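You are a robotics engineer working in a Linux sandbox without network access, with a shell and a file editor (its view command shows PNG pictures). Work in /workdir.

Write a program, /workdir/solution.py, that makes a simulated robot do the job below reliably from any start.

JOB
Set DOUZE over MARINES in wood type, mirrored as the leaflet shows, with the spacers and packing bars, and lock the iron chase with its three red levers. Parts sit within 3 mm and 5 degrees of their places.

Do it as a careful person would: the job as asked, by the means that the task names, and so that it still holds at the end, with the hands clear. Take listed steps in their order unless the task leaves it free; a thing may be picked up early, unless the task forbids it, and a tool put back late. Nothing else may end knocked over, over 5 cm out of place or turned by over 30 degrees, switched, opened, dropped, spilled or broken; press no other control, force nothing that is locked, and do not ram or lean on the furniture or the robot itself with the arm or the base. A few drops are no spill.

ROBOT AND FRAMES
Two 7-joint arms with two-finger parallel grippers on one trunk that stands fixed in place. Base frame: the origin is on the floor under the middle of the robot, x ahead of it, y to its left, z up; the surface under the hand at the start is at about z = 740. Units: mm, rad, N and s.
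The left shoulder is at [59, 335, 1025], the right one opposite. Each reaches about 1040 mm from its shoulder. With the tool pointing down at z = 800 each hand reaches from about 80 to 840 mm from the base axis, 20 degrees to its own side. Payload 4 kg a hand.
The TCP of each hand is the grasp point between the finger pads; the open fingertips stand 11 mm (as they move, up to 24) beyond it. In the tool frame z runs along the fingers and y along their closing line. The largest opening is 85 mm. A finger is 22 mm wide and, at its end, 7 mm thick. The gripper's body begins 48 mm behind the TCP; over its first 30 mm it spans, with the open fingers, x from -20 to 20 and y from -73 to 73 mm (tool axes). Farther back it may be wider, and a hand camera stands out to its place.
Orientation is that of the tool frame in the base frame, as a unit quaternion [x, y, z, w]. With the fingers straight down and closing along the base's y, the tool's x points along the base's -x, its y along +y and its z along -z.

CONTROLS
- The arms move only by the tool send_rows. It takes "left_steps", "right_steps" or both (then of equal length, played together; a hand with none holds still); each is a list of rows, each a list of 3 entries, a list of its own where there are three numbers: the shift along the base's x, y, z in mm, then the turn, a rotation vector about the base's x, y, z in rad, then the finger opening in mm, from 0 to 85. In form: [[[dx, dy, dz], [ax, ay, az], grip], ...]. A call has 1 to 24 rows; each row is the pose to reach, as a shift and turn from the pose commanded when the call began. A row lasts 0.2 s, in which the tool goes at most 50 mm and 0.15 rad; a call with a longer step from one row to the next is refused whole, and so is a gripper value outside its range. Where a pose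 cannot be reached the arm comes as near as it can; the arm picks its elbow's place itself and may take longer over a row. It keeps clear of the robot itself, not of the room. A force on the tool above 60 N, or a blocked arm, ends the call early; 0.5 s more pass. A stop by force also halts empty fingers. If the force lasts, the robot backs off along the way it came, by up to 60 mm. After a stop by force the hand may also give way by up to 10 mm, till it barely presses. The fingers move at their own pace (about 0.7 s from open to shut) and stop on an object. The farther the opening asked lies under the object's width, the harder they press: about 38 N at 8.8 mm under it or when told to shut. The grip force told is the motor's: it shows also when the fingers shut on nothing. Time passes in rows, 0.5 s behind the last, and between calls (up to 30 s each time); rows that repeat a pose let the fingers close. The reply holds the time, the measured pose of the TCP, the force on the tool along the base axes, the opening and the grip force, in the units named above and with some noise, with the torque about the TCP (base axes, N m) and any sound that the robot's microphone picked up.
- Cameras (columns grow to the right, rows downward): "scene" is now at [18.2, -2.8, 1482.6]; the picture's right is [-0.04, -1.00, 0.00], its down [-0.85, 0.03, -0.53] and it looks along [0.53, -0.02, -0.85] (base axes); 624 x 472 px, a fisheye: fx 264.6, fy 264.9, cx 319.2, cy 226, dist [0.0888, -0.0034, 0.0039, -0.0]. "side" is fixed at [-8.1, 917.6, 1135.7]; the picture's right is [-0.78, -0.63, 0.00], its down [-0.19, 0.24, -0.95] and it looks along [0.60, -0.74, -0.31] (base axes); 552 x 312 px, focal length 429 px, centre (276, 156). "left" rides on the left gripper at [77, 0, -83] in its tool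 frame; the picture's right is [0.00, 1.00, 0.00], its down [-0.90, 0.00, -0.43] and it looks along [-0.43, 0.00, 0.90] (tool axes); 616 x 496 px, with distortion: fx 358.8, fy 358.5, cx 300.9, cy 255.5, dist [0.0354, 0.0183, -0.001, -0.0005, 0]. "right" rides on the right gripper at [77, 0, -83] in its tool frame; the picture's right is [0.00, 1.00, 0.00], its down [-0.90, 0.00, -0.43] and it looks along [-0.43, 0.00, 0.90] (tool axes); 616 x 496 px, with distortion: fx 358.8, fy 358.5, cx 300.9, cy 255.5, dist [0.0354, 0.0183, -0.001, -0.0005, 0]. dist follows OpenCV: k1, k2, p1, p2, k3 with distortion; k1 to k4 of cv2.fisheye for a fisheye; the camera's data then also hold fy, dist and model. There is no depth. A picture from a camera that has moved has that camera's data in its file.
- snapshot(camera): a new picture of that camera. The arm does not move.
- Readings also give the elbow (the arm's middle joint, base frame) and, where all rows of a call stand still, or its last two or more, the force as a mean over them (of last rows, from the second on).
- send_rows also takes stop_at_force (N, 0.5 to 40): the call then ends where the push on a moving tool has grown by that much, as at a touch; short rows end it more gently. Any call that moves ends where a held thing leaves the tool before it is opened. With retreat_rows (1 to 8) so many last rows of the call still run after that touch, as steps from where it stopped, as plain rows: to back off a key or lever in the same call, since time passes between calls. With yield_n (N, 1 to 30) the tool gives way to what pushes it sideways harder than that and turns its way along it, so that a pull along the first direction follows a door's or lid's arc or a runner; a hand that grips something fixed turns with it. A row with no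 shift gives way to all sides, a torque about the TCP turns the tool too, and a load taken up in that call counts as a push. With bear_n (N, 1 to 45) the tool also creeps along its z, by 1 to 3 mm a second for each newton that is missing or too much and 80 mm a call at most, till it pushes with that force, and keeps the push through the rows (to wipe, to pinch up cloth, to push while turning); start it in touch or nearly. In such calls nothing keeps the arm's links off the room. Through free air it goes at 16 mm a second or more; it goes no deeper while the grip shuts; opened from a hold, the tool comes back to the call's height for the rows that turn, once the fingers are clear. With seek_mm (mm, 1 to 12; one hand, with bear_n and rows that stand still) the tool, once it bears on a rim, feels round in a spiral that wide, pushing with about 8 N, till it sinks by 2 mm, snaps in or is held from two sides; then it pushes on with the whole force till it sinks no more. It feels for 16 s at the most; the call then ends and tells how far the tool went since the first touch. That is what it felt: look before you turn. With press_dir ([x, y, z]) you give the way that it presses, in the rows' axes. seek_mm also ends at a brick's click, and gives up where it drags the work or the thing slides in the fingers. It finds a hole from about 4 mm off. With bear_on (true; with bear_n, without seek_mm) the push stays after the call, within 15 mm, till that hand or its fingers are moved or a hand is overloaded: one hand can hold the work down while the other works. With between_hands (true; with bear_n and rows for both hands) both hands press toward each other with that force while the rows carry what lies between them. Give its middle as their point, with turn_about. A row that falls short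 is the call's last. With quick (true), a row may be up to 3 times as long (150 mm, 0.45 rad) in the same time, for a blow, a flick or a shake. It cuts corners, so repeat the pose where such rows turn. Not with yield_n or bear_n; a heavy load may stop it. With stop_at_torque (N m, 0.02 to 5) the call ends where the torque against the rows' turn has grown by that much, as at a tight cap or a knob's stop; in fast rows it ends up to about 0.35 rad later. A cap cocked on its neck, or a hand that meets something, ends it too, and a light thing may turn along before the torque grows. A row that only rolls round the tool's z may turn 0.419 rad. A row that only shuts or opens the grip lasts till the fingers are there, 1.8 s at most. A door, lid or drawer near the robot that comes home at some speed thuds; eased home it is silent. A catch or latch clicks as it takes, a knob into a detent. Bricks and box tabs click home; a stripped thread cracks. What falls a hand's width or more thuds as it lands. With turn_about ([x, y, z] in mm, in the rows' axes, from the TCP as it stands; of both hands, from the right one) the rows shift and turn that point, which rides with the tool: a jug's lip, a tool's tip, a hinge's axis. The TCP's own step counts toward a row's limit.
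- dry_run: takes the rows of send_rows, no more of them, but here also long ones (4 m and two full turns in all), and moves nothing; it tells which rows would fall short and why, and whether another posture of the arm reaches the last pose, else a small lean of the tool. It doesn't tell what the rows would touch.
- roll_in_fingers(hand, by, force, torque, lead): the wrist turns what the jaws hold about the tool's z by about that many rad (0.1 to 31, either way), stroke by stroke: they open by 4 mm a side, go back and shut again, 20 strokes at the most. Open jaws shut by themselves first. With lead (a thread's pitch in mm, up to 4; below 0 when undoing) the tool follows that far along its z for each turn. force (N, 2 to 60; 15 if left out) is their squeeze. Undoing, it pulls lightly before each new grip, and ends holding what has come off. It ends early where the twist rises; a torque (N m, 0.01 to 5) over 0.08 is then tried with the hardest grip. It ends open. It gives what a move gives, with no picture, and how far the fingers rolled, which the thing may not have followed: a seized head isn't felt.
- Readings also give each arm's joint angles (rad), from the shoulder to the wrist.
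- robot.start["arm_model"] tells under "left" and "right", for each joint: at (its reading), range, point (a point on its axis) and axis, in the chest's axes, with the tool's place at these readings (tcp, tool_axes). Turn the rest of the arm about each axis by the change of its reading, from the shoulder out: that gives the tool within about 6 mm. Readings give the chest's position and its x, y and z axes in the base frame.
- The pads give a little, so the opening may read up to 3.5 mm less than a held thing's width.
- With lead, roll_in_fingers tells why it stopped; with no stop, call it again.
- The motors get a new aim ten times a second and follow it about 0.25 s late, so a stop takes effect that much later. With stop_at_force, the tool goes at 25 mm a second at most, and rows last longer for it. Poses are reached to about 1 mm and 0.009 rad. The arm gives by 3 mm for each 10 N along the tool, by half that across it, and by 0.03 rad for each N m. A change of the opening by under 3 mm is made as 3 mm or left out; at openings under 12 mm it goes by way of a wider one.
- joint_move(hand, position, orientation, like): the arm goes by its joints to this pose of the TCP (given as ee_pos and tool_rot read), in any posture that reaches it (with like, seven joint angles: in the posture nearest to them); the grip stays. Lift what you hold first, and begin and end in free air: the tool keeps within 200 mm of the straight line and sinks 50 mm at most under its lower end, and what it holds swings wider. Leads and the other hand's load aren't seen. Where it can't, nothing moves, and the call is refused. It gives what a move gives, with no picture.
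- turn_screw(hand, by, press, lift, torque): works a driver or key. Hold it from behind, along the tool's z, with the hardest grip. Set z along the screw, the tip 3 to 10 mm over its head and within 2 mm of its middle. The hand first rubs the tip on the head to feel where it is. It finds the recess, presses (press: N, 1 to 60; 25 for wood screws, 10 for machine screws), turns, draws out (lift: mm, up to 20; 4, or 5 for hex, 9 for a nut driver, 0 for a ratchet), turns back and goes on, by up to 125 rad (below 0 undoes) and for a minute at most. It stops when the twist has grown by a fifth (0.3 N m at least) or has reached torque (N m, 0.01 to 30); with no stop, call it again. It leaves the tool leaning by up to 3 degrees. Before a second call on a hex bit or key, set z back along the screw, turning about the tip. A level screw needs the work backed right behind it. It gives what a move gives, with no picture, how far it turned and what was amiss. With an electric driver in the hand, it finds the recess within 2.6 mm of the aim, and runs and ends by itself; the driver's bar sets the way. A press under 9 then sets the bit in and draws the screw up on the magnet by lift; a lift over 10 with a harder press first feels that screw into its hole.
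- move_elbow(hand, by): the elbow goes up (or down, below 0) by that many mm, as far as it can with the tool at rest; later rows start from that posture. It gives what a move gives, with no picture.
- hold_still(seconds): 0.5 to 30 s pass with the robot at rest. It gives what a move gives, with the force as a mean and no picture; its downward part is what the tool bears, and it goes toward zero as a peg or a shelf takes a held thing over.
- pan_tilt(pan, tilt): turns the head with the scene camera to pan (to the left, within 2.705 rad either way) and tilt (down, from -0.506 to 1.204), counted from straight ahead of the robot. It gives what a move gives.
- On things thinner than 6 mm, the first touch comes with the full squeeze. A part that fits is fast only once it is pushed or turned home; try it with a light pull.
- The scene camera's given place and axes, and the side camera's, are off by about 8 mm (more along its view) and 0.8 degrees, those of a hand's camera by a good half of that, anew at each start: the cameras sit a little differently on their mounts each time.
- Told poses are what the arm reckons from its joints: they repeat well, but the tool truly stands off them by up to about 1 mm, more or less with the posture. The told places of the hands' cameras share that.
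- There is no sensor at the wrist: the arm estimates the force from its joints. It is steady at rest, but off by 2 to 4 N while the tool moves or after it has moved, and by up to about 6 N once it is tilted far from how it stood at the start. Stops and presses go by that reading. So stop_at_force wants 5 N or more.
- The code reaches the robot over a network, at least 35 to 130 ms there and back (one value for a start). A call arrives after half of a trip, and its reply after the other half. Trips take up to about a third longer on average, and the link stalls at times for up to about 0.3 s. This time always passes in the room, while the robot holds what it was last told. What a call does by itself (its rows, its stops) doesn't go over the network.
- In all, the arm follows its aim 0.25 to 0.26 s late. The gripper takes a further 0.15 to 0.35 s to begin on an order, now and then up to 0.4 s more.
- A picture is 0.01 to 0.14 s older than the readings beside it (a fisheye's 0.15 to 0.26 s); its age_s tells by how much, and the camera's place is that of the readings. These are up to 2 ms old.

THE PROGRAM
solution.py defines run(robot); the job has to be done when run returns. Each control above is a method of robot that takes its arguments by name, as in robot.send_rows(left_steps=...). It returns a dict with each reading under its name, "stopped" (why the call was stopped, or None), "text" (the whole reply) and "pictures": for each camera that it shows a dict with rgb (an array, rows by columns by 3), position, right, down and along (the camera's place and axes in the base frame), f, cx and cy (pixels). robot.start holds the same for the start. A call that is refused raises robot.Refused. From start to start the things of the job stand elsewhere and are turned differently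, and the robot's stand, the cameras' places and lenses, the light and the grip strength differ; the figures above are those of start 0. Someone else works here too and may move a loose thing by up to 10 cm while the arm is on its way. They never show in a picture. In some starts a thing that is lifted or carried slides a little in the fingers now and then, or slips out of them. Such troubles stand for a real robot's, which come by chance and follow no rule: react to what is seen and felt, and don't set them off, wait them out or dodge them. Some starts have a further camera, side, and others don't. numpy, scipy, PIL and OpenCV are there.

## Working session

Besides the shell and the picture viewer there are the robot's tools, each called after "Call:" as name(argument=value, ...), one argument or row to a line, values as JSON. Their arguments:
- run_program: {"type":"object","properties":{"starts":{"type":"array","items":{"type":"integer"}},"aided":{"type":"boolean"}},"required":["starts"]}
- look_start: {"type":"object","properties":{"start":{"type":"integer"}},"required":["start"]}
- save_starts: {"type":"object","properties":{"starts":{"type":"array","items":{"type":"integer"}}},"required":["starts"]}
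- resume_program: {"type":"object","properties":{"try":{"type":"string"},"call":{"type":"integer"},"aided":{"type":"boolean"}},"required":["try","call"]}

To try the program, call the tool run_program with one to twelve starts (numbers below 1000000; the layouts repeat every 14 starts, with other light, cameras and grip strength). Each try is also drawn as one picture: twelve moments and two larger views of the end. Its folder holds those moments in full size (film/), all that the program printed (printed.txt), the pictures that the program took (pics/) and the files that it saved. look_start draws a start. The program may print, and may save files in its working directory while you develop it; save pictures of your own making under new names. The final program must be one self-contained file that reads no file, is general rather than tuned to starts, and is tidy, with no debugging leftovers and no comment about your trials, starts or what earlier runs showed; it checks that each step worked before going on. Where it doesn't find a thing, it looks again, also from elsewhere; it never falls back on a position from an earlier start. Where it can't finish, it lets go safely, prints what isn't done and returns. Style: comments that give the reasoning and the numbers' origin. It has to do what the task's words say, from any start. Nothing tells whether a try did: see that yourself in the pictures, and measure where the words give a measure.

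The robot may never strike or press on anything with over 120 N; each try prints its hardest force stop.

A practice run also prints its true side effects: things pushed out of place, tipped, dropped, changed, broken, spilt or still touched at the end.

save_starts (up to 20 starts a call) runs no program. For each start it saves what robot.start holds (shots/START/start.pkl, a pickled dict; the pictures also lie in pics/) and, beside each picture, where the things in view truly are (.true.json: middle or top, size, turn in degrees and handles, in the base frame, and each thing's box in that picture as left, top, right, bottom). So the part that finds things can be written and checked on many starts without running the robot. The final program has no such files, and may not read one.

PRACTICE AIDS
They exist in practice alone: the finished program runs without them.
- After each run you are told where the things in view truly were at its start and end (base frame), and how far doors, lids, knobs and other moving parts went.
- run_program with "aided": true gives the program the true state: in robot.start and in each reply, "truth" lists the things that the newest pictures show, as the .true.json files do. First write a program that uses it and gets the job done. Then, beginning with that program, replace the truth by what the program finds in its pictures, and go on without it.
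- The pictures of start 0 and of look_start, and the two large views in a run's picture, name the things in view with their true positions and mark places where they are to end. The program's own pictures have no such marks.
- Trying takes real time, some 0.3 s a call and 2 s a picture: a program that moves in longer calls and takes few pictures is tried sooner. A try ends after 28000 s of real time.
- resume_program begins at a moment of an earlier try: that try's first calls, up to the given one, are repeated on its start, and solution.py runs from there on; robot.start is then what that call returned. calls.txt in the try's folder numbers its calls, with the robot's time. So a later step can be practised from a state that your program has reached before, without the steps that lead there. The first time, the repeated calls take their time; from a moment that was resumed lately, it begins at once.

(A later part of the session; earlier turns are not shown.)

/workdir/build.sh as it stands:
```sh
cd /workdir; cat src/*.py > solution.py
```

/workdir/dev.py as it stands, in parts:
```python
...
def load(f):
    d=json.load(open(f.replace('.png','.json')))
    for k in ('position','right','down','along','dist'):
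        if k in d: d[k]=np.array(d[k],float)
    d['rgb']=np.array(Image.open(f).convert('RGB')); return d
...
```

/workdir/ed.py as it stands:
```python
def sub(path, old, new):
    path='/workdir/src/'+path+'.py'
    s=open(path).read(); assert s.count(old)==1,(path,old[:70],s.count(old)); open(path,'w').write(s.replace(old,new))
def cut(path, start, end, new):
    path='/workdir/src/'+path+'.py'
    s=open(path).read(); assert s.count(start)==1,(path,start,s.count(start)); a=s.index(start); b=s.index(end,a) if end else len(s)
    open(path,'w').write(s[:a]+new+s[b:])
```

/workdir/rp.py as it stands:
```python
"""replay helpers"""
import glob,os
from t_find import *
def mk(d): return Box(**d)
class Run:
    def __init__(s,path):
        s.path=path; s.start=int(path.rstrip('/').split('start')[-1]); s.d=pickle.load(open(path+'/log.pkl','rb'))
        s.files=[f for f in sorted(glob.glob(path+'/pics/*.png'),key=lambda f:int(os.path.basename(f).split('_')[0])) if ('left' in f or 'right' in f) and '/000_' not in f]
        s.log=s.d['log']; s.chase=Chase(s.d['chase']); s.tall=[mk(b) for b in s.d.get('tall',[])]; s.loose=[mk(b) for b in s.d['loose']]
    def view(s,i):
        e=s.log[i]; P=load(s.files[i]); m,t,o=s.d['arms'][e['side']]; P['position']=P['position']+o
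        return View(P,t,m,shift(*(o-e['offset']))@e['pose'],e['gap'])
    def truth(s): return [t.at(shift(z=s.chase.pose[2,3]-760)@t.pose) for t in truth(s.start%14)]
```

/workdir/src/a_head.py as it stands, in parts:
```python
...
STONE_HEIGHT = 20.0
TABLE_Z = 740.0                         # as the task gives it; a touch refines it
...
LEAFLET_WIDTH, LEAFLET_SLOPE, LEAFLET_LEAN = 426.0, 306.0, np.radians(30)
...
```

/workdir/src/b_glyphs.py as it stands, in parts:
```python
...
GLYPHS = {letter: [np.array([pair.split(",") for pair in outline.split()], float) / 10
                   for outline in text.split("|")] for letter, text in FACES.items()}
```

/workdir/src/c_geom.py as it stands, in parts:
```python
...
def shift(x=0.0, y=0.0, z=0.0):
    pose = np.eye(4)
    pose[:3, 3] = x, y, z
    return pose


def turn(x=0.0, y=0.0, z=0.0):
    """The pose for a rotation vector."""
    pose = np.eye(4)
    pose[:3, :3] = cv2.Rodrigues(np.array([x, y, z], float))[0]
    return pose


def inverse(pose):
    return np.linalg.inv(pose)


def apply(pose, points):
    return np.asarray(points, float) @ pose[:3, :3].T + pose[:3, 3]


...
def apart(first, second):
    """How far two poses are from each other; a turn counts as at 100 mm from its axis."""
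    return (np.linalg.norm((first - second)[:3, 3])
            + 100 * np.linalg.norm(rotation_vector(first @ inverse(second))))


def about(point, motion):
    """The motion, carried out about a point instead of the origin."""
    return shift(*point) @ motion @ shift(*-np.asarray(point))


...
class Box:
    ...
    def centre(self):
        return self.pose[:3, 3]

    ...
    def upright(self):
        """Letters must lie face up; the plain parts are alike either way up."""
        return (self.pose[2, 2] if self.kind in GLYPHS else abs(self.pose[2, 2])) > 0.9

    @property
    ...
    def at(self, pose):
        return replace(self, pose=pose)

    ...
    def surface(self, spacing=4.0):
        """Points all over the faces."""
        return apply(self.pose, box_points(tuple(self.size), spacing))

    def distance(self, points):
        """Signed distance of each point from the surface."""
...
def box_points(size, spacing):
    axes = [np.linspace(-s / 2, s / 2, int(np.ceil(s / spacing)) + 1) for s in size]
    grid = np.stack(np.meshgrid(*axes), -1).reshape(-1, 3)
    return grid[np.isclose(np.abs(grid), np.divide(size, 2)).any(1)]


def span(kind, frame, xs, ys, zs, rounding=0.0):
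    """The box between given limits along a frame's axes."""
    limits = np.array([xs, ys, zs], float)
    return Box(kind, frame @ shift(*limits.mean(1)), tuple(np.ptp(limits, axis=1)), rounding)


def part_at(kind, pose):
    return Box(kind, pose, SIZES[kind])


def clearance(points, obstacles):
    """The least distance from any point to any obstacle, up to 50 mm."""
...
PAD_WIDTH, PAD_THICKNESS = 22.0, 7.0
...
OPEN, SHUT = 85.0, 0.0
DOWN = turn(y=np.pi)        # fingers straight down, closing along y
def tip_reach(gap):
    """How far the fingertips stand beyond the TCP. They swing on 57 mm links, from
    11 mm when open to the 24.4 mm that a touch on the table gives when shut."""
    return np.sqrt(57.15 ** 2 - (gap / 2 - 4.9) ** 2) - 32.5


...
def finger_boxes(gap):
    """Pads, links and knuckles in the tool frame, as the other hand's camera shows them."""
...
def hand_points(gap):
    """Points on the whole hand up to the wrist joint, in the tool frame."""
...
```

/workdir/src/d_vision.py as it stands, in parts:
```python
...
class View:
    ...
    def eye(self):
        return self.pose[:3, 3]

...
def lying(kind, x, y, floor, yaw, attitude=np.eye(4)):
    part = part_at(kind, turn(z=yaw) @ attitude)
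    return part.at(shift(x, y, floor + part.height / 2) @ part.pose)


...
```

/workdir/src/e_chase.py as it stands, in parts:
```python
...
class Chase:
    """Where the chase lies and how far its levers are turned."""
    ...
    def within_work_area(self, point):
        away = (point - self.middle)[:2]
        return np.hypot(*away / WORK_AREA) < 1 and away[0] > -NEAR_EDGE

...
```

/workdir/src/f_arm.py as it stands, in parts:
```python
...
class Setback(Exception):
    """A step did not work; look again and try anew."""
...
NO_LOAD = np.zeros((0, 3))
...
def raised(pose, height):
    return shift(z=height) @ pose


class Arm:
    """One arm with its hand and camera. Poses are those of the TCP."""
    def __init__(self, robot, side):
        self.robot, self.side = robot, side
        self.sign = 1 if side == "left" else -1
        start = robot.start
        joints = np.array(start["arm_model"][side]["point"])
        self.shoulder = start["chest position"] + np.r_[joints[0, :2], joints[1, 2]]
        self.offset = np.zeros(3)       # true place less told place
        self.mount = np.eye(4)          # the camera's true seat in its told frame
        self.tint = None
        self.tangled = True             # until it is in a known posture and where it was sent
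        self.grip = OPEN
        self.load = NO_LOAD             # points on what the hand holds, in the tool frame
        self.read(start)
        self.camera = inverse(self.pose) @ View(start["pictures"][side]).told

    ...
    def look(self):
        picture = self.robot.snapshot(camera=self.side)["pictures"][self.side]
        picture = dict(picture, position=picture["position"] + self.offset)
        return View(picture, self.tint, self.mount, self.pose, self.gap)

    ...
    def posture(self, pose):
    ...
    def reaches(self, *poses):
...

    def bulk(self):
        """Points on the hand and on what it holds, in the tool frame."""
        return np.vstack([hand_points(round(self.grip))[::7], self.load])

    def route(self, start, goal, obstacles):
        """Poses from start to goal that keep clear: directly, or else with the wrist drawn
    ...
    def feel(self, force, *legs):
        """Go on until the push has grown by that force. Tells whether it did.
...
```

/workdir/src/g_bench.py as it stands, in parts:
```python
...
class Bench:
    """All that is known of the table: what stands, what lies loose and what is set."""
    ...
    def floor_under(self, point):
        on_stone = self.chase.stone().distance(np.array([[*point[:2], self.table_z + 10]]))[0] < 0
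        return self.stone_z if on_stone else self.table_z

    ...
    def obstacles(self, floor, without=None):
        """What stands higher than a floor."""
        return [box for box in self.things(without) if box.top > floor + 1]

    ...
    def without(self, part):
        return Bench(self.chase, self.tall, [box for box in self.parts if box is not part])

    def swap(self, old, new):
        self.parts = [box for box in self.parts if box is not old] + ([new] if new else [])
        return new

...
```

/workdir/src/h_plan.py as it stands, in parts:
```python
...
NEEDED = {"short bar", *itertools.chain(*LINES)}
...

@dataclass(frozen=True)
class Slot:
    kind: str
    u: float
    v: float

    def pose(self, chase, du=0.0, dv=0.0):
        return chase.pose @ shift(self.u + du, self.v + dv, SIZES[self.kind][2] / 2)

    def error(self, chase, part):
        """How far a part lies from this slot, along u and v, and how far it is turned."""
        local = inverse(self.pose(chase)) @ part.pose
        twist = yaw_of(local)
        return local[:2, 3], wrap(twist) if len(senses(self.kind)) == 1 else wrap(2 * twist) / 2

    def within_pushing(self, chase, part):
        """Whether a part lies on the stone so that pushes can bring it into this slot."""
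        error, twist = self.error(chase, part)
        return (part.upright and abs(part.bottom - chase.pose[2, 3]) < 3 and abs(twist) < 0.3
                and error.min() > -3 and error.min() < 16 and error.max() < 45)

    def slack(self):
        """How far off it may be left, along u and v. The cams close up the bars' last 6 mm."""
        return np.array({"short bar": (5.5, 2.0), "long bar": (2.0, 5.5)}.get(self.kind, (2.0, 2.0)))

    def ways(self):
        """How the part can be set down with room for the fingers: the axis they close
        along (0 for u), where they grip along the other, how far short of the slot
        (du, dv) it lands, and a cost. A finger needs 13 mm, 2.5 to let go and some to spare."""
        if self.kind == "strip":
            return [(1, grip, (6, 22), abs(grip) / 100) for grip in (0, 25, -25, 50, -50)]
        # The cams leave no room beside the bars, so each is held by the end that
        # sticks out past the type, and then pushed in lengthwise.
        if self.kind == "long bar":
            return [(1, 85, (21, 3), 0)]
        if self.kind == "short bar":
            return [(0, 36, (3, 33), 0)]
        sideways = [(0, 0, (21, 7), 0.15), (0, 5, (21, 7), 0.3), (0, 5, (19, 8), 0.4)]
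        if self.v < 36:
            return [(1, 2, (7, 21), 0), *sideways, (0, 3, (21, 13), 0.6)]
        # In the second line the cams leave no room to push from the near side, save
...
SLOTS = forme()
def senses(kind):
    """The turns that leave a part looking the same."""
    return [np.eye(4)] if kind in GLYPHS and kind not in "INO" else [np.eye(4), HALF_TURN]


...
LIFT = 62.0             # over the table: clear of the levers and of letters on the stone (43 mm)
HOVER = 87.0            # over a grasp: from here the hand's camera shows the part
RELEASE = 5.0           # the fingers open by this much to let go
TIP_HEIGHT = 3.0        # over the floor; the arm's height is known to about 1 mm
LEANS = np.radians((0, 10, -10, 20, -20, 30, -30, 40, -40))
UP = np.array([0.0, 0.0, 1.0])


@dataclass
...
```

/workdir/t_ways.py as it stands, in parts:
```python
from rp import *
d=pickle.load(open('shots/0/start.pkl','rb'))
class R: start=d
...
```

```bash
cd /workdir && export OMP_NUM_THREADS=1 && cp -r src src_014 && python - <<'E'
from ed import *
cut('h_plan','@dataclass\nclass Transfer:','@dataclass\nclass Push:','''@dataclass
class Transfer:
    """One pick and place."""
    arm: Arm
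    part: Box
    pick: np.ndarray        # the hand's pose as it grips
    hold: np.ndarray        # the part's pose in the tool frame from then on
    width: float            # of the part between the fingers
    cost: float
    slant: float = 0.0      # how much wider it may seem to pads that do not lie flat on it
    opening: float = None   # of the fingers on the way in
    place: np.ndarray = None
    release: float = None   # the opening to let go
    sidle: tuple = (0, 0, 0)    # the way it is slid over the stone before that
    onward: object = None   # the other hand's transfer, if the place is in the air

    @property
    def landed(self):
        return self.part.at(self.place @ self.hold)

    @property
    def holds(self):
        """Whether the part is between the fingers; the pads may give by 3.5 mm."""
        return -3.5 < self.arm.gap - self.width < 2 + self.slant


def grasp(part, closing, along, lean, cant=0.0):
    """The hand's pose to take a part across a level direction, off its middle by some
    way. A lean about that direction keeps the pads flat on the part; a cant to the
    side does not."""
    width = width_along(part, closing)
    fingers, closing = apply(turn(*np.cross(UP, closing) * cant) @ turn(*closing * lean), [-UP, closing])
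    pose = np.eye(4)
    pose[:3, :3] = np.stack([np.cross(closing, fingers), closing, fingers], 1)
    tip = TIP_HEIGHT + PAD_WIDTH / 2 * abs(pose[2, 0]) + (width / 2 + 14) * abs(closing[2])
    held = (tip + min(part.height, 20)) / 2       # the middle of what the pads cover
    point = np.r_[part.centre[:2], part.bottom + held] + along
    pose[:3, 3] = point + fingers * ((tip - held) / fingers[2] - tip_reach(width))
    return pose


def width_along(part, direction):
    return float(np.abs(direction @ part.pose[:3, :3]) @ part.size)


def hand_room(bench, pose, gap, floor, without=None):
    """The hand's least distance from the things that stand above a floor."""
    points = apply(pose, hand_points(round(gap)))
    if points[:, 2].min() < floor + 1:
        return -1.0
    return clearance(points, bench.obstacles(floor, without))


def part_room(bench, part, without):
    return clearance(part.surface(), bench.obstacles(part.bottom, without))


def awkwardness(arm, pose):
    """A cost for leaning, for crossing to the other side, for the last bit of reach, and
    for being like a pose that has brought this arm trouble."""
    radius, bearing, _, _, *lean = arm.posture(pose)
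    return (2 * np.hypot(*lean) + 0.5 * max(-arm.sign * bearing, 0) + max(radius - 660, 0) / 200
            + arm.misgivings(pose))


def fit_fingers(bench, transfer):
    """Choose the opening that leaves the fingers most room between the part and its
    neighbours. Tells whether that is enough; being tight adds to the cost."""
    rooms = []
    for spare in (14, 10, 7):       # both fingers' distance from the part, together
        opening = min(transfer.width + transfer.slant + spare, OPEN)
        rooms.append((hand_room(bench, transfer.pick, opening, bench.floor_under(transfer.part.centre)),
                      opening))
        if not -3 < rooms[-1][0] < spare / 2 - 2:
            break
    room, transfer.opening = max(rooms)
    transfer.cost += 0.3 * max(5 - room, 0)
    return room > 1.5


def best_transfer(bench, options, also=lambda transfer: True):
    """The cheapest transfer that keeps clear at both ends."""
    best = None
    for option in sorted(options, key=lambda option: option.cost):
        if best and option.cost >= best.cost:
            break
        if option.opening or fit_fingers(bench, option):
            part, floor = option.part, bench.floor_under(option.landed.centre)
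            room = min(part_room(bench, option.landed, part),
                       hand_room(bench, option.place, option.release, floor, part))
            option.cost += 0.4 * max(4 - room, 0)
            if (room > 1.5 and (not best or option.cost < best.cost)
                    and hand_room(bench, shift(*option.sidle) @ option.place, option.release, floor, part) > 1.5
                    and also(option)):
                best = option
    return best


def plan_setting(bench, arms, part, slot):
    """A transfer that lands an upright part in the chase, ready to be pushed into its slot."""
    chase, options = bench.chase, []
    for axis, grip, short, cost in slot.ways():
        landed, width = part.at(slot.pose(chase, *short)), part.size[axis]
        if part_room(bench, landed, part) < 1.5:
            continue
        # A short way is slid on the side where no finger is; the last 2.5 mm by feel.
        sidle = -chase.pose[:3, 1 - axis] * (short[1 - axis] - 2.5) * (short[1 - axis] < 10)
        for flip, lean, sense in itertools.product((1, -1), LEANS, senses(part.kind)):
            place = grasp(landed, flip * chase.pose[:3, axis], grip * chase.pose[:3, 1 - axis], lean)
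            hold = inverse(place) @ landed.pose
            pick = part.pose @ sense @ inverse(hold)
            # A hand that already hovers there has had its close look.
            options += [Transfer(arm, part, pick, hold, width,
                                 cost + awkwardness(arm, pick) + awkwardness(arm, place) / 2
                                 + min(apart(raised(pick, HOVER), arm.pose), 30) / 100,
                                 place=place, release=width + RELEASE, sidle=sidle)
                        for arm in arms if arm.reaches(pick, place, raised(pick, HOVER), raised(place, LIFT))]
    return best_transfer(bench, options)


def grips(bench, arms, part, dearest=np.inf):
    """The ways to take a part where it lies, the easy ones first. Where it is far out or
    hemmed in, the hand leans far over, or comes canted or askew and squares the part up
    as it shuts."""
    ways = []
    for axis, flip in itertools.product(range(3), (1, -1)):
        width = part.size[axis]
        if abs(part.pose[2, axis]) < 0.5 and width < OPEN - 5:
            closing = flip * part.pose[:3, axis]
            end = np.cross(UP, closing) * max(width_along(part, np.cross(UP, closing)) / 2 - 6, 0)
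            # Canted more, the higher pad would get under 4 mm of the part, or the part
            # would be let go at over two thirds of the angle at which it topples.
            most = min(np.arcsin(max(min(part.height, 20) - TIP_HEIGHT - 4, 0) / (width + 14)),
                       np.arctan2(width, part.height) * 2 / 3)
            ways += [(2 * abs(lean) + 2 * abs(cant) + 4 * abs(skew) + 0.5 * abs(share),
                      closing, width, end * share, lean, most * cant, skew)
                     for lean, cant, skew, share in itertools.product(
                         STEEP_LEANS, (0, 0.6, -0.6, 1, -1), (0, SKEW, -SKEW), (0, 0.5, -0.5, 1, -1))]
    for cost, closing, width, along, lean, cant, skew in sorted(ways, key=lambda way: way[0]):
        if cost > dearest:
            return
        square, spin = grasp(part, closing, along, lean, cant), about(part.centre + along, turn(z=skew))
        pick = spin @ square
        slant = (width + PAD_WIDTH * abs(np.sin(skew))) / np.cos(skew) - width + 12 * abs(np.sin(cant))
        for arm in arms:
            if arm.reaches(pick, raised(pick, HOVER)):
                grip = Transfer(arm, part, pick, inverse(square) @ part.pose, width,
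                                cost + awkwardness(arm, pick) - 2 * abs(lean), slant)
                if fit_fingers(bench, grip) and not (
                        skew and part_room(bench, part.at(spin @ part.pose), part) < 1):
                    yield grip


def free_spots(bench, part):
    """Places on the table before the chase with the most room round them, nearest first."""
    things = [box for box in bench.things(part) if box.kind != "rail"]
    middle = bench.chase.middle - STONE_HEIGHT * UP
    spots = middle + np.array(list(itertools.product(range(-290, -59, 23), range(-400, 401, 25), [0])))
    room = np.min([box.distance(spots + 10 * UP) for box in things], axis=0)
    wanted = max(part.size) / 2 + 60
    order = np.argsort(np.maximum(wanted - room, 0) + np.linalg.norm(spots - part.centre, axis=1) / 40
                       + np.maximum(400 - spots[:, 0], 0) / 3)
    chosen = []
    for spot in spots[order]:
        if all(np.linalg.norm(spot - other) > 90 for other in chosen + [part.centre]):
            chosen.append(spot)
            if len(chosen) == 4:
                break
    return chosen


def landings(grip, spots, roll=np.eye(4)):
    """The transfers that set a gripped part down on these spots, after a roll."""
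    arm, hold = grip.arm, grip.hold
    hand = roll @ grip.pick
    if (hand @ hold)[2, 2] < -0.5 and grip.part.kind not in GLYPHS:
        hold = hold @ turn(x=np.pi)         # a plain part has no upside
    resting = grip.part.at(hand @ hold)
    for (rank, spot), yaw in itertools.product(enumerate(spots), np.radians(np.arange(0, 360, 45))):
        place = shift(*spot + UP * resting.height / 2) @ turn(z=yaw) @ shift(*-resting.centre) @ hand
        if arm.reaches(place, raised(place, LIFT)):
            yield replace(grip, hold=hold, place=place, release=grip.opening,
                          cost=grip.cost + awkwardness(arm, place) / 2 + 0.15 * rank)


def first_fit(bench, offers, also=lambda transfer: True):
    """The best transfer from the first few offers that hold any; each offer is a grip's
    landings."""
    offers = filter(None, map(list, offers))
    for _ in range(8):
        if best := best_transfer(bench, itertools.chain(*itertools.islice(offers, 6)), also):
            return best
    return None


def plan_shifting(bench, arms, part, also=lambda transfer: True):
    """A transfer to a free spot of the table, for a part that is hemmed in or far out."""
    spots = free_spots(bench, part)
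    return first_fit(bench, (landings(grip, spots) for grip in grips(bench, arms, part)), also)


def plan_rolling(bench, arms, part):
    """A transfer that gives a fallen part a quarter turn toward upright: it is taken with
    the hand leaning far to one side and set down with the hand leaning to the other."""
    def offers():
        for grip, way in itertools.product(grips(bench, arms, part, 2.5), (1, -1)):
            roll = turn(*grip.pick[:3, 1] * way * np.pi / 2)
            up = (roll @ part.pose)[2, 2]
            if (not grip.slant and (roll @ grip.pick)[2, 2] < -0.5
                    and (up if part.kind in GLYPHS else abs(up)) > part.pose[2, 2] + 0.5):
                yield landings(grip, spots, roll)
    spots = free_spots(bench, part)
    return first_fit(bench, offers())


MEETING = shift(450, 0, TABLE_Z + 190)      # in easy reach of both hands


def plan_handover(bench, arms, part):
    """A long bar that lies flat cannot be gripped from end to end and rolled. So one hand
    holds it up, canted by 45 degrees, and the other takes it canted the other way."""
    spots = free_spots(bench, part)
    for give, flip, closing in itertools.product(grips(bench, arms, part, 0.3), (0, np.pi), (1, -1)):
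        taker = next(arm for arm in arms if arm is not give.arm)
        cant = turn(x=-give.arm.sign * np.pi / 4)
        place = MEETING @ cant @ turn(z=flip) @ DOWN
        bar = part.at(place @ give.hold)
        level = about(bar.centre, cant)
        end = np.copysign(65, bar.centre[0] - place[0, 3])
        pick = inverse(level) @ raised(grasp(bar.at(level @ bar.pose), closing * np.array([0, 1.0, 0]),
                                             np.array([end, 0, 0]), 0), 2)
        if (abs((pick - place)[0, 3]) > 90 and give.arm.reaches(place, place @ shift(z=-60))
                and taker.reaches(pick, pick @ shift(z=-60))):
            take = Transfer(taker, part, pick, inverse(pick) @ bar.pose, min(part.size), 0,
                            opening=min(part.size) + 24)
            if onward := best_transfer(bench, landings(take, spots, cant)):
                return replace(give, place=place, release=give.width + 24, onward=onward)
    return None


def plan_advancing(bench, arms, part, slot):
    """A transfer from where a part lies that gets the job further."""
    if part.upright:
        return plan_setting(bench, arms, part, slot)
    return (plan_handover if max(part.size) > OPEN else plan_rolling)(bench, arms, part)


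def plan_fetching(bench, arms, parts, slot):
    """The next transfer that brings one of these parts nearer to its slot. If none can go
    on from where it lies, one goes to a better place, or a neighbour makes room."""
    def staging(bench, part):
        return plan_shifting(bench, arms, part, lambda option: plan_advancing(
            bench.without(part), arms, option.landed, slot))
    direct = [transfer for part in parts if (transfer := plan_advancing(bench, arms, part, slot))]
    if direct:
        return min(direct, key=lambda transfer: transfer.cost)
    for part in parts:
        if transfer := staging(bench, part):
            return transfer
    for part, other in itertools.product(parts, bench.loose):
        if other is not part and other.kind in NEEDED and clearance(part.surface(), [other]) < 30:
            if staging(bench.without(other), part) and (transfer := plan_shifting(bench, arms, other)):
                return transfer
    raise Setback(f"no way to take the {slot.kind}")


''')
sub('h_plan','''LEANS = np.radians((0, 10, -10, 20, -20, 30, -30, 40, -40))
''','''LEANS = np.radians((0, 10, -10, 20, -20, 30, -30, 40, -40))
STEEP_LEANS = np.radians((0, 12, -12, 24, -24, 35, -35, 45, -45, 55, -55))
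SKEW = np.radians(25)   # by so much the shutting pads may have to turn a part
''')
sub('c_geom','''        """Letters must lie face up; the plain parts are alike either way up."""
        return (self.pose[2, 2] if self.kind in GLYPHS else abs(self.pose[2, 2])) > 0.9
''','''        return self.pose[2, 2] > 0.9
''')
sub('f_arm','''        self.load = NO_LOAD             # points on what the hand holds, in the tool frame
''','''        self.load = NO_LOAD             # points on what the hand holds, in the tool frame
        self.troubles = []              # poses it was bound for when something went wrong
''')
sub('f_arm','''    def bulk(self):''','''    def misgivings(self, pose):
        """A cost that steers a new attempt away from those that have failed."""
        return 0.7 * sum(apart(raised(pose, (old - pose)[2, 3]), old) < 45 for old in self.troubles)

    def bulk(self):''')
E
cat > t_mc.py <<'E'
"""random single-part placements round the chase: is there a plan?"""
from rp import *
d=pickle.load(open('shots/0/start.pkl','rb'))
class R: start=d
arms=[Arm(R,'left'),Arm(R,'right')]
seed,n,mode=int(sys.argv[1]),int(sys.argv[2]),sys.argv[3]
rng=np.random.default_rng(seed); slope=turn(y=LEAFLET_LEAN-np.pi/2); res=Counter()
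def drop(B,kind,att=np.eye(4),near=None,far=False,gap=8):
    while True:
        p=B.chase.middle[:2]+rng.uniform([-340,-600],[330,600]) if near is None else near+rng.uniform(-110,110,2)
        r=np.hypot(*p)
        if r>1010 or p[0]<290 or far and r<800 or not B.chase.within_work_area(np.r_[p,750]): continue
        lf=B.tall[0]
        if p[0]>lf.centre[0]-110 and abs(p[1]-lf.centre[1])<235: continue
        b=lying(kind,*p,740,rng.uniform(0,7),att)
        if clearance(b.surface(),B.things())>gap: return b
for k in range(n):
    ch=Chase(shift(rng.choice([654,704,754]),rng.choice([-44,-94,-144,-194]),760)@turn(z=np.pi/2))
    lf=span("leaflet",shift(ch.pose[0,3]+rng.uniform(155,170),ch.middle[1]+rng.uniform(-45,100),740)@slope,(0,LEAFLET_SLOPE+10),(-223,223),(-120,10))
    B=Bench(ch,[lf]); i=int(rng.choice([*range(17),7,15,15,16])); sl=SLOTS[i]
    B.parts=[replace(part_at(s.kind,s.pose(ch)),slot=s) for s in SLOTS[:i]]+[lying('C',*(ch.pose[:2,3]+[-145,383]),740,np.pi/2),lying('P',*(ch.pose[:2,3]+[-74,383]),740,np.pi/2)]
    att=np.eye(4)
    if mode=='tip':
        while True:
            att=[turn(x=np.pi/2),turn(y=np.pi/2),turn(x=np.pi)][rng.integers(3 if sl.kind in GLYPHS else 2)]
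            if part_at(sl.kind,att).height<40: break
    part=B.swap(None,drop(B,sl.kind,att,far=mode=='far',gap=3))
    for j,s in enumerate(SLOTS[i+1:]): B.swap(None,drop(B,s.kind,near=part.centre[:2] if j<2 and mode=='near' else None,gap=3 if mode=='near' else 30))
    t0=time.time(); steps=[]; start=part
    try:
        for _ in range(6):
            t=plan_fetching(B,arms,[b for b in B.loose if b is part],sl); u=t.onward or t
            lean=np.degrees(np.arccos(-t.pick[2,2]))
            t.arm.load=apply(t.hold,box_points(t.part.size,12.0)); t.arm.grip=t.width
            up=lambda a,p: raised(p,max(740+LIFT-apply(p,a.bulk())[:,2].min(),0))
            steps.append(f"{'H' if t.onward else ''}{'' if t.part is part else 'other '}{t.arm.side[0]} c{t.cost:.1f} l{lean:.0f} s{t.slant:.0f}")
            try: t.arm.route(up(t.arm,t.pick),up(t.arm,t.place),B.things(t.part))
            except Setback: steps[-1]+=' NOROUTE'
            t.arm.load=NO_LOAD
            try: t.arm.route(t.arm.rest,raised(t.pick,HOVER),B.things())
            except Setback: steps[-1]+=' NOROUTE0'
            new=B.swap(t.part,u.landed)
            if t.part is part: part=new
            if B.floor_under(part.centre)>750: break
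        else: steps.append('LOOP')
    except Setback as why: steps.append('NOWAY')
    txt=' | '.join(steps); bad=any(w in txt for w in('NO','LOOP')); res['bad' if bad else len(steps)]+=1
    if bad or len(sys.argv)>4: print(k,sl.kind,start.centre.round(),'dir',np.degrees(np.arctan2(*start.pose[1::-1,np.argmax(start.size)])).round(),'chase',ch.pose[:2,3],'leaf',lf.centre[:2].round(),f'{time.time()-t0:.0f}s',txt,flush=True)
print(mode,res)
E
sh build.sh; (timeout 500 python t_mc.py 1 14 far v > v/mc1.txt 2>&1 &); timeout 500 python t_mc.py 2 14 tip v; sleep 20; cat v/mc1.txt
```

```text
0 A [752. 294. 758.] dir 165.0 chase [754. -94.] leaf [1040.   93.] 9s l c0.2 l0 s0 | l c2.5 l35 s0 | l c1.1 l10 s0
1 N [697. 354. 754.] dir -94.0 chase [ 704. -194.] leaf [995. -66.] 1s l c2.5 l55 s0 | l c0.7 l0 s0
2 I [401. 197. 752.] dir 133.0 chase [ 654. -144.] leaf [945.  -2.] 6s l c2.4 l35 s0 | r c3.2 l35 s0 | l c0.8 lnan s0
3 A [627. 295. 752.] dir -64.0 chase [ 654. -144.] leaf [940.  57.] 5s l c2.2 l35 s0 | l c2.6 l35 s0 | l c0.6 lnan s0
4 A [562. 302. 758.] dir 137.0 chase [ 654. -194.] leaf [946. -96.] 3s l c2.6 l35 s0 | l c0.8 l0 s0
5 U [855. 475. 758.] dir 96.0 chase [ 704. -194.] leaf [987. -97.] 5s l c1.3 l24 s0 | l c2.5 l35 s0 | r c0.8 lnan s0
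0 strip [ 607. -555.  748.] dir -103.0 chase [ 704. -144.] leaf [1000.  -54.] 0s r c0.4 l0 s0
1 long bar [ 792. -286.  748.] dir -52.0 chase [754. -94.] leaf [1048.  103.] 0s l c3.1 l40 s0
2 long bar [ 813. -466.  748.] dir 159.0 chase [ 754. -194.] leaf [1038.  -71.] 0s r c1.0 l0 s0
3 O [812. 242. 752.] dir -124.0 chase [ 654. -144.] leaf [945. -20.] 0s l c1.5 l20 s0
4 O [830. 146. 752.] dir 75.0 chase [704. -94.] leaf [997. -21.] 0s l c1.6 l20 s0
5 E [827. 568. 752.] dir -1.0 chase [704. -44.] leaf [987.  41.] 0s l c1.3 l24 s0 | l c0.5 l0 s0
6 R [ 742. -552.  752.] dir 111.0 chase [ 754. -144.] leaf [1045.  -39.] 0s r c1.2 l10 s0
7 R [ 821. -197.  752.] dir 96.0 chase [704. -44.] leaf [993.  94.] 0s r c3.3 l20 s0
8 A [736. 361. 752.] dir 110.0 chase [ 654. -194.] leaf [948.  17.] 0s l c0.8 l0 s0
9 long bar [896. 235. 748.] dir -75.0 chase [ 654. -194.] leaf [948. -93.] 0s l c3.6 l25 s5 | l c0.9 l0 s0
10 E [821. 485. 752.] dir 80.0 chase [ 704. -144.] leaf [998.  54.] 0s l c1.3 l24 s0 | l c0.6 l0 s0
11 E [710. 385. 752.] dir 24.0 chase [ 754. -194.] leaf [1047.  -73.] 0s l c1.8 l20 s0
12 O [701. 447. 752.] dir -96.0 chase [754. -94.] leaf [1046.    6.] 0s l c1.2 l10 s0
13 S [ 831. -248.  752.] dir 26.0 chase [ 704. -144.] leaf [999. -54.] 0s r c1.3 l24 s0 | r c1.1 l0 s0
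far Counter({1: 10, 2: 4})/workdir/t_mc.py:33: RuntimeWarning: invalid value encountered in arccos
  lean=np.degrees(np.arccos(-t.pick[2,2]))
```

```bash
cd /workdir && export OMP_NUM_THREADS=1 && sed -i 's/np.arccos(-t.pick\[2,2\])/np.arccos(min(-t.pick[2,2],1))/' t_mc.py && cat > t_h.py <<'E'
from rp import *
d=pickle.load(open('shots/0/start.pkl','rb'))
class R: start=d
arms=[Arm(R,'left'),Arm(R,'right')]
ch=Chase(shift(654,-44,760)@turn(z=np.pi/2)); B=Bench(ch,[])
for kind in ('strip','long bar'):
    part=lying(kind,430,-200,740,1.0,turn(x=np.pi/2)); B.parts=[part]
    t0=time.time(); G=list(grips(B,arms,part,0.3)); print(len(G),time.time()-t0)
    for g in G[:2]:
      for flip in (0,np.pi):
        place = MEETING @ turn(x=-g.arm.sign * np.pi / 4) @ turn(z=flip) @ DOWN
        print(g.arm.side,g.arm.reaches(place),g.arm.reaches(place@shift(z=-60)),g.arm.posture(place))
    t=plan_handover(B,arms,part); print(time.time()-t0, t and (t.arm.side,t.onward.cost,t.onward.landed.pose,t.onward.pick))
E
timeout 200 python t_h.py
```

```text
10 0.019600868225097656
left True True [405.56  -0.28 930.     0.28  -0.79  -0.  ]
left True True [405.56  -0.28 930.     3.42   0.79  -0.  ]
right True True [405.5    0.28 930.     0.28   0.79  -0.  ]
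right True True [405.5    0.28 930.     3.42  -0.79  -0.  ]
0.049652814865112305 ('left', np.float64(0.005401085189223181), array([[   0.  ,   -1.  ,   -0.  ,  506.6 ],
       [   1.  ,    0.  ,   -0.  , -255.25],
       [  -0.  ,   -0.  ,    1.  ,  748.5 ],
       [   0.  ,    0.  ,    0.  ,    1.  ]]), array([[  1.  ,   0.  ,   0.  , 556.5 ],
       [  0.  ,  -0.71,   0.71, -31.59],
       [  0.  ,  -0.71,  -0.71, 928.31],
       [  0.  ,   0.  ,   0.  ,   1.  ]]))
10 0.01746368408203125
left True True [405.56  -0.28 930.     0.28  -0.79  -0.  ]
left True True [405.56  -0.28 930.     3.42   0.79  -0.  ]
right True True [405.5    0.28 930.     0.28   0.79  -0.  ]
right True True [405.5    0.28 930.     3.42  -0.79  -0.  ]
0.04742717742919922 ('left', np.float64(0.005401085189223181), array([[   0.  ,   -1.  ,   -0.  ,  506.6 ],
       [   1.  ,    0.  ,   -0.  , -255.25],
       [  -0.  ,   -0.  ,    1.  ,  748.5 ],
       [   0.  ,    0.  ,    0.  ,    1.  ]]), array([[  1.  ,   0.  ,   0.  , 556.5 ],
       [  0.  ,  -0.71,   0.71, -30.18],
       [  0.  ,  -0.71,  -0.71, 929.72],
       [  0.  ,   0.  ,   0.  ,   1.  ]]))
```

```bash
cd /workdir && export OMP_NUM_THREADS=1 && cat > t_h.py <<'E'
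from rp import *
d=pickle.load(open('shots/0/start.pkl','rb'))
class R: start=d
arms=[Arm(R,'left'),Arm(R,'right')]
ch=Chase(shift(654,-44,760)@turn(z=np.pi/2)); B=Bench(ch,[])
for kind in ('I','E','M','spacer','short bar'):
  for att in [turn(x=np.pi/2),turn(y=np.pi/2),turn(x=np.pi)][:3 if kind in GLYPHS else 2]:
    part=lying(kind,430,-200,740,1.0,att); B.parts=[part]
    if part.height>40: continue
    t0=time.time(); t=plan_rolling(B,arms,part)
    if t:
        pads=np.vstack([b.surface(1.0) for b in finger_boxes(round(t.width)) if b.kind=='pad']); pads=pads[np.isclose(pads[:,1],round(t.width)/2)]
        area=(part.distance(apply(t.pick,pads))<0.6).sum()
    print(kind,round(part.height),round(time.time()-t0,1),t and (round(t.cost,1),np.degrees(np.arccos(-t.pick[2,2])).round(),t.landed.pose[2,2].round(1),'pad area',area,'tip',apply(t.place,pads)[:,2].min().round(1)-740))
E
timeout 200 python t_h.py
```

```text
I 36 2.0 (np.float64(2.5), np.float64(35.0), np.float64(1.0), 'pad area', np.int64(491), 'tip', np.float64(1.5))
I 14 1.2 (np.float64(2.5), np.float64(35.0), np.float64(1.0), 'pad area', np.int64(149), 'tip', np.float64(0.7999999999999545))
I 23 1.3 (np.float64(2.2), np.float64(35.0), np.float64(0.0), 'pad area', np.int64(411), 'tip', np.float64(5.2000000000000455))
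E 36 2.1 (np.float64(2.5), np.float64(35.0), np.float64(1.0), 'pad area', np.int64(491), 'tip', np.float64(1.5))
E 22 1.2 (np.float64(2.9), np.float64(35.0), np.float64(1.0), 'pad area', np.int64(310), 'tip', np.float64(1.5))
E 23 1.2 (np.float64(2.2), np.float64(35.0), np.float64(0.0), 'pad area', np.int64(411), 'tip', np.float64(5.2000000000000455))
M 36 2.0 (np.float64(2.5), np.float64(35.0), np.float64(1.0), 'pad area', np.int64(491), 'tip', np.float64(1.5))
M 34 1.7 (np.float64(2.9), np.float64(35.0), np.float64(1.0), 'pad area', np.int64(472), 'tip', np.float64(1.5))
M 23 1.2 (np.float64(2.2), np.float64(35.0), np.float64(0.0), 'pad area', np.int64(411), 'tip', np.float64(5.2000000000000455))
spacer 36 2.6 None
spacer 25 1.5 None
short bar 12 2.0 (np.float64(3.5), np.float64(35.0), np.float64(1.0), 'pad area', np.int64(72), 'tip', np.float64(-0.20000000000004547))
```

```bash
cd /workdir && export OMP_NUM_THREADS=1 && python - <<'E'
from ed import *
sub('h_plan','max(width_along(part, np.cross(UP, closing)) / 2 - 6, 0)','max(width_along(part, np.cross(UP, closing)) / 2 - 6, 7)')
sub('h_plan','''        return plan_shifting(bench, arms, part, lambda option: plan_advancing(
            bench.without(part), arms, option.landed, slot))
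''','''        verdicts = {}       # many grips lead to the same landing

        def leads_on(option):
            key = tuple(np.round(option.landed.pose, 1).flat)
            if key not in verdicts:
                verdicts[key] = bool(plan_advancing(bench.without(part), arms, option.landed, slot))
            return verdicts[key]
        return plan_shifting(bench, arms, part, leads_on)
''')
E
sh build.sh; timeout 200 python t_h.py; (timeout 420 python t_mc.py 3 250 far > v/mc1.txt 2>&1 &); timeout 420 python t_mc.py 4 150 near; sleep 2; cat v/mc1.txt
```

```text
I 36 2.4 (np.float64(2.5), np.float64(35.0), np.float64(1.0), 'pad area', np.int64(469), 'tip', np.float64(2.2000000000000455))
I 14 1.5 (np.float64(2.5), np.float64(35.0), np.float64(1.0), 'pad area', np.int64(149), 'tip', np.float64(0.7999999999999545))
I 23 1.5 (np.float64(2.2), np.float64(35.0), np.float64(0.0), 'pad area', np.int64(411), 'tip', np.float64(5.2000000000000455))
E 36 2.6 (np.float64(2.5), np.float64(35.0), np.float64(1.0), 'pad area', np.int64(469), 'tip', np.float64(2.2000000000000455))
E 22 1.5 (np.float64(2.9), np.float64(35.0), np.float64(1.0), 'pad area', np.int64(298), 'tip', np.float64(2.2000000000000455))
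E 23 1.5 (np.float64(2.2), np.float64(35.0), np.float64(0.0), 'pad area', np.int64(411), 'tip', np.float64(5.2000000000000455))
M 36 2.4 (np.float64(2.5), np.float64(35.0), np.float64(1.0), 'pad area', np.int64(469), 'tip', np.float64(2.2000000000000455))
M 34 1.9 (np.float64(2.9), np.float64(35.0), np.float64(1.0), 'pad area', np.int64(452), 'tip', np.float64(2.2000000000000455))
M 23 1.5 (np.float64(2.2), np.float64(35.0), np.float64(0.0), 'pad area', np.int64(411), 'tip', np.float64(5.2000000000000455))
spacer 36 2.7 (np.float64(3.1), np.float64(35.0), np.float64(1.0), 'pad area', np.int64(258), 'tip', np.float64(2.7000000000000455))
spacer 25 1.6 (np.float64(3.0), np.float64(35.0), np.float64(1.0), 'pad area', np.int64(206), 'tip', np.float64(2.7000000000000455))
short bar 12 2.4 (np.float64(3.5), np.float64(35.0), np.float64(1.0), 'pad area', np.int64(51), 'tip', np.float64(2.0))
near Counter({1: 121, 2: 29})
```

```bash
cd /workdir && wc -l src/*.py && cat src/a_head.py src/c_geom.py
```

```text
    54 src/a_head.py
    35 src/b_glyphs.py
   175 src/c_geom.py
   357 src/d_vision.py
   200 src/e_chase.py
   199 src/f_arm.py
    70 src/g_bench.py
   433 src/h_plan.py
   559 src/i_job.py
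    54 src/z_dev.py
  2136 total
"""Set DOUZE over MARINES in wood type and lock the chase.

The hand cameras are calibrated on the chase. Each part is found by matching its
drawn outline to the pictures, carried into the chase, set down a finger's
thickness short of its place and pushed home with the shut fingertips. Then the
three cam levers are swung to their stops.

Units are mm and rad. A pose is a 4 x 4 matrix. The chase's own frame has its
origin on the stone in the far right inner corner, u running left along the far
rail and v toward the robot. These are the directions "along the line" and "down
the page" of the print, so in (u, v) the mirrored forme reads like ordinary text.
"""
import functools
import itertools
from collections import Counter
from dataclasses import dataclass, replace

import cv2
import numpy as np
from scipy.ndimage import map_coordinates
from scipy.optimize import least_squares
from scipy.spatial.transform import Rotation

# ------------------------------------------------------------------ the things

# Sizes of the chase, triangulated from hand camera pictures.
INNER = (227.5, 128.8)                  # clear space between the rails, along u and v
RAIL_WIDTH, RAIL_HEIGHT = 14.0, 12.0
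STONE = (-35.4, 263.3, -30.4, 168.5)    # u from, u to, v from, v to
STONE_HEIGHT = 20.0
TABLE_Z = 740.0                         # as the task gives it; a touch refines it
WORK_AREA = (480.0, 660.0)              # half axes of the table's room round the chase
NEAR_EDGE = 385.0                       # the table ends this far before the chase's middle

# Each lever's pivot (u, v) and its direction when open. The leaflet shows them
# locked a third of a turn further anticlockwise. The side one comes first: the
# lines must close up lengthwise before the other two pinch them.
LEVERS = (((208.0, 40.3), np.radians(-60)), ((44.5, 109.0), np.radians(30)),
          ((133.5, 109.0), np.radians(30)))
LEVER_SWING = np.radians(120)
LEVER_LENGTH, LEVER_WIDTH, LEVER_TOP = 39.5, 6.0, 23.0
CAM_RADIUS, CAM_THROW, CAM_HEIGHT, POST_RADIUS = 12.5, 4.5, 12.5, 5.5

# The leaflet is a board that leans back behind the chase.
LEAFLET_WIDTH, LEAFLET_SLOPE, LEAFLET_LEAN = 426.0, 306.0, np.radians(30)

# Sizes along u, v and up. C and P lie on the table too and must be left alone.
LETTER_WIDTHS = dict(A=29, C=26, D=28, E=22, I=14, M=34, N=28, O=28, P=26, R=27, S=24,
                     U=26, Z=24)
SIZES = {letter: (width, 36, 23) for letter, width in LETTER_WIDTHS.items()}
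SIZES.update({"spacer": (25, 36, 17), "strip": (178, 8, 17), "long bar": (178, 12, 17),
              "short bar": (12, 79, 17)})
RELIEF = 3.0                            # the inked face stands this high on its block


# -------------------------------------------------------------------- geometry

def shift(x=0.0, y=0.0, z=0.0):
    pose = np.eye(4)
    pose[:3, 3] = x, y, z
    return pose


def turn(x=0.0, y=0.0, z=0.0):
    """The pose for a rotation vector."""
    pose = np.eye(4)
    pose[:3, :3] = cv2.Rodrigues(np.array([x, y, z], float))[0]
    return pose


def inverse(pose):
    return np.linalg.inv(pose)


def apply(pose, points):
    return np.asarray(points, float) @ pose[:3, :3].T + pose[:3, 3]


def rotation_vector(pose):
    return Rotation.from_matrix(pose[:3, :3]).as_rotvec()


def yaw_of(pose):
    return np.arctan2(pose[1, 0], pose[0, 0])


def wrap(angle):
    return (angle + np.pi) % (2 * np.pi) - np.pi


def apart(first, second):
    """How far two poses are from each other; a turn counts as at 100 mm from its axis."""
    return (np.linalg.norm((first - second)[:3, 3])
            + 100 * np.linalg.norm(rotation_vector(first @ inverse(second))))


def about(point, motion):
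    """The motion, carried out about a point instead of the origin."""
    return shift(*point) @ motion @ shift(*-np.asarray(point))


CORNERS = np.array(list(itertools.product((-0.5, 0.5), repeat=3)))


@dataclass(eq=False)
class Box:
    """A loose part or an obstacle; its pose is that of its middle."""
    kind: str
    pose: np.ndarray
    size: tuple
    rounding: float = 0.0       # radius of the upright edges
    seen_from: float = np.inf   # distance of the camera that gave the pose
    slot: object = None         # its place in the forme, once it is set there

    @property
    def centre(self):
        return self.pose[:3, 3]

    @property
    def height(self):
        return np.abs(self.pose[2, :3]) @ self.size

    @property
    def upright(self):
        return self.pose[2, 2] > 0.9

    @property
    def bottom(self):
        return self.centre[2] - self.height / 2

    @property
    def top(self):
        return self.centre[2] + self.height / 2

    def at(self, pose):
        return replace(self, pose=pose)

    def corners(self):
        return apply(self.pose, CORNERS * self.size)

    def surface(self, spacing=4.0):
        """Points all over the faces."""
        return apply(self.pose, box_points(tuple(self.size), spacing))

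    def distance(self, points):
        """Signed distance of each point from the surface."""
        beyond = np.abs((points - self.centre) @ self.pose[:3, :3]) - np.divide(self.size, 2)
        flat = beyond[:, :2] + self.rounding
        aside = (np.linalg.norm(np.maximum(flat, 0), axis=1) + np.minimum(flat.max(1), 0)
                 - self.rounding)
        above = beyond[:, 2]
        return (np.hypot(np.maximum(aside, 0), np.maximum(above, 0))
                + np.minimum(np.maximum(aside, above), 0))


@functools.lru_cache(maxsize=None)
def box_points(size, spacing):
    axes = [np.linspace(-s / 2, s / 2, int(np.ceil(s / spacing)) + 1) for s in size]
    grid = np.stack(np.meshgrid(*axes), -1).reshape(-1, 3)
    return grid[np.isclose(np.abs(grid), np.divide(size, 2)).any(1)]


def span(kind, frame, xs, ys, zs, rounding=0.0):
    """The box between given limits along a frame's axes."""
    limits = np.array([xs, ys, zs], float)
    return Box(kind, frame @ shift(*limits.mean(1)), tuple(np.ptp(limits, axis=1)), rounding)


def part_at(kind, pose):
    return Box(kind, pose, SIZES[kind])


def clearance(points, obstacles):
    """The least distance from any point to any obstacle, up to 50 mm."""
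    low, high = points.min(0), points.max(0)
    least = 50.0
    for box in obstacles:
        reach = np.abs(box.pose[:3, :3]) @ box.size / 2
        if np.maximum(box.centre - reach - high, low - box.centre - reach).max() < least:
            least = min(least, box.distance(points).min())
    return least


def overlap(first, second):
    """Whether two boxes lie so far into each other that they cannot be two things."""
    return min(first.distance(second.surface(6.0)).min(), second.distance(first.surface(6.0)).min(),
               first.distance(second.centre[None])[0] - 6) < -3.5


# --------------------------------------------------------------------- the hand

PAD_WIDTH, PAD_THICKNESS = 22.0, 7.0
FINGER_THICKNESS = 13.0     # with the link behind the pad, from 6 mm above the tip on
OPEN, SHUT = 85.0, 0.0
DOWN = turn(y=np.pi)        # fingers straight down, closing along y


def tip_reach(gap):
    """How far the fingertips stand beyond the TCP. They swing on 57 mm links, from
    11 mm when open to the 24.4 mm that a touch on the table gives when shut."""
    return np.sqrt(57.15 ** 2 - (gap / 2 - 4.9) ** 2) - 32.5


@functools.lru_cache(maxsize=None)
def finger_boxes(gap):
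    """Pads, links and knuckles in the tool frame, as the other hand's camera shows them."""
    tip, inner, here = tip_reach(gap), gap / 2, np.eye(4)
    boxes = []
    for side in (-1, 1):
        for kind, half, across, along in (
                ("pad", PAD_WIDTH / 2, (inner, inner + PAD_THICKNESS), (tip - 38, tip)),
                ("link", 7.5, (inner + PAD_THICKNESS, inner + FINGER_THICKNESS),
                 (tip - 44, tip - 6)),
                ("knuckle", 15, (inner, inner + 33), (tip - 62, tip - 42)),
                ("crank", 20, (0, 62 + gap / 8), (-78, min(tip - 60, -48)))):
            boxes.append(span(kind, here, (-half, half), np.multiply(side, across), along))
    return boxes


@functools.lru_cache(maxsize=None)
def hand_points(gap):
    """Points on the whole hand up to the wrist joint, in the tool frame."""
    here = np.eye(4)
    body = (span("camera", here, (-56, 102), (-24, 24), (-125, -78)),
            span("flange", here, (-45, 90), (-45, 45), (-185, -125)),
            span("wrist", here, (-50, 50), (-50, 50), (-360, -185)))
    fine = [box.surface(3.0 if box.kind in ("pad", "link") else 9.0) for box in finger_boxes(gap)]
    return np.vstack(fine + [box.surface(16.0) for box in body])
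```

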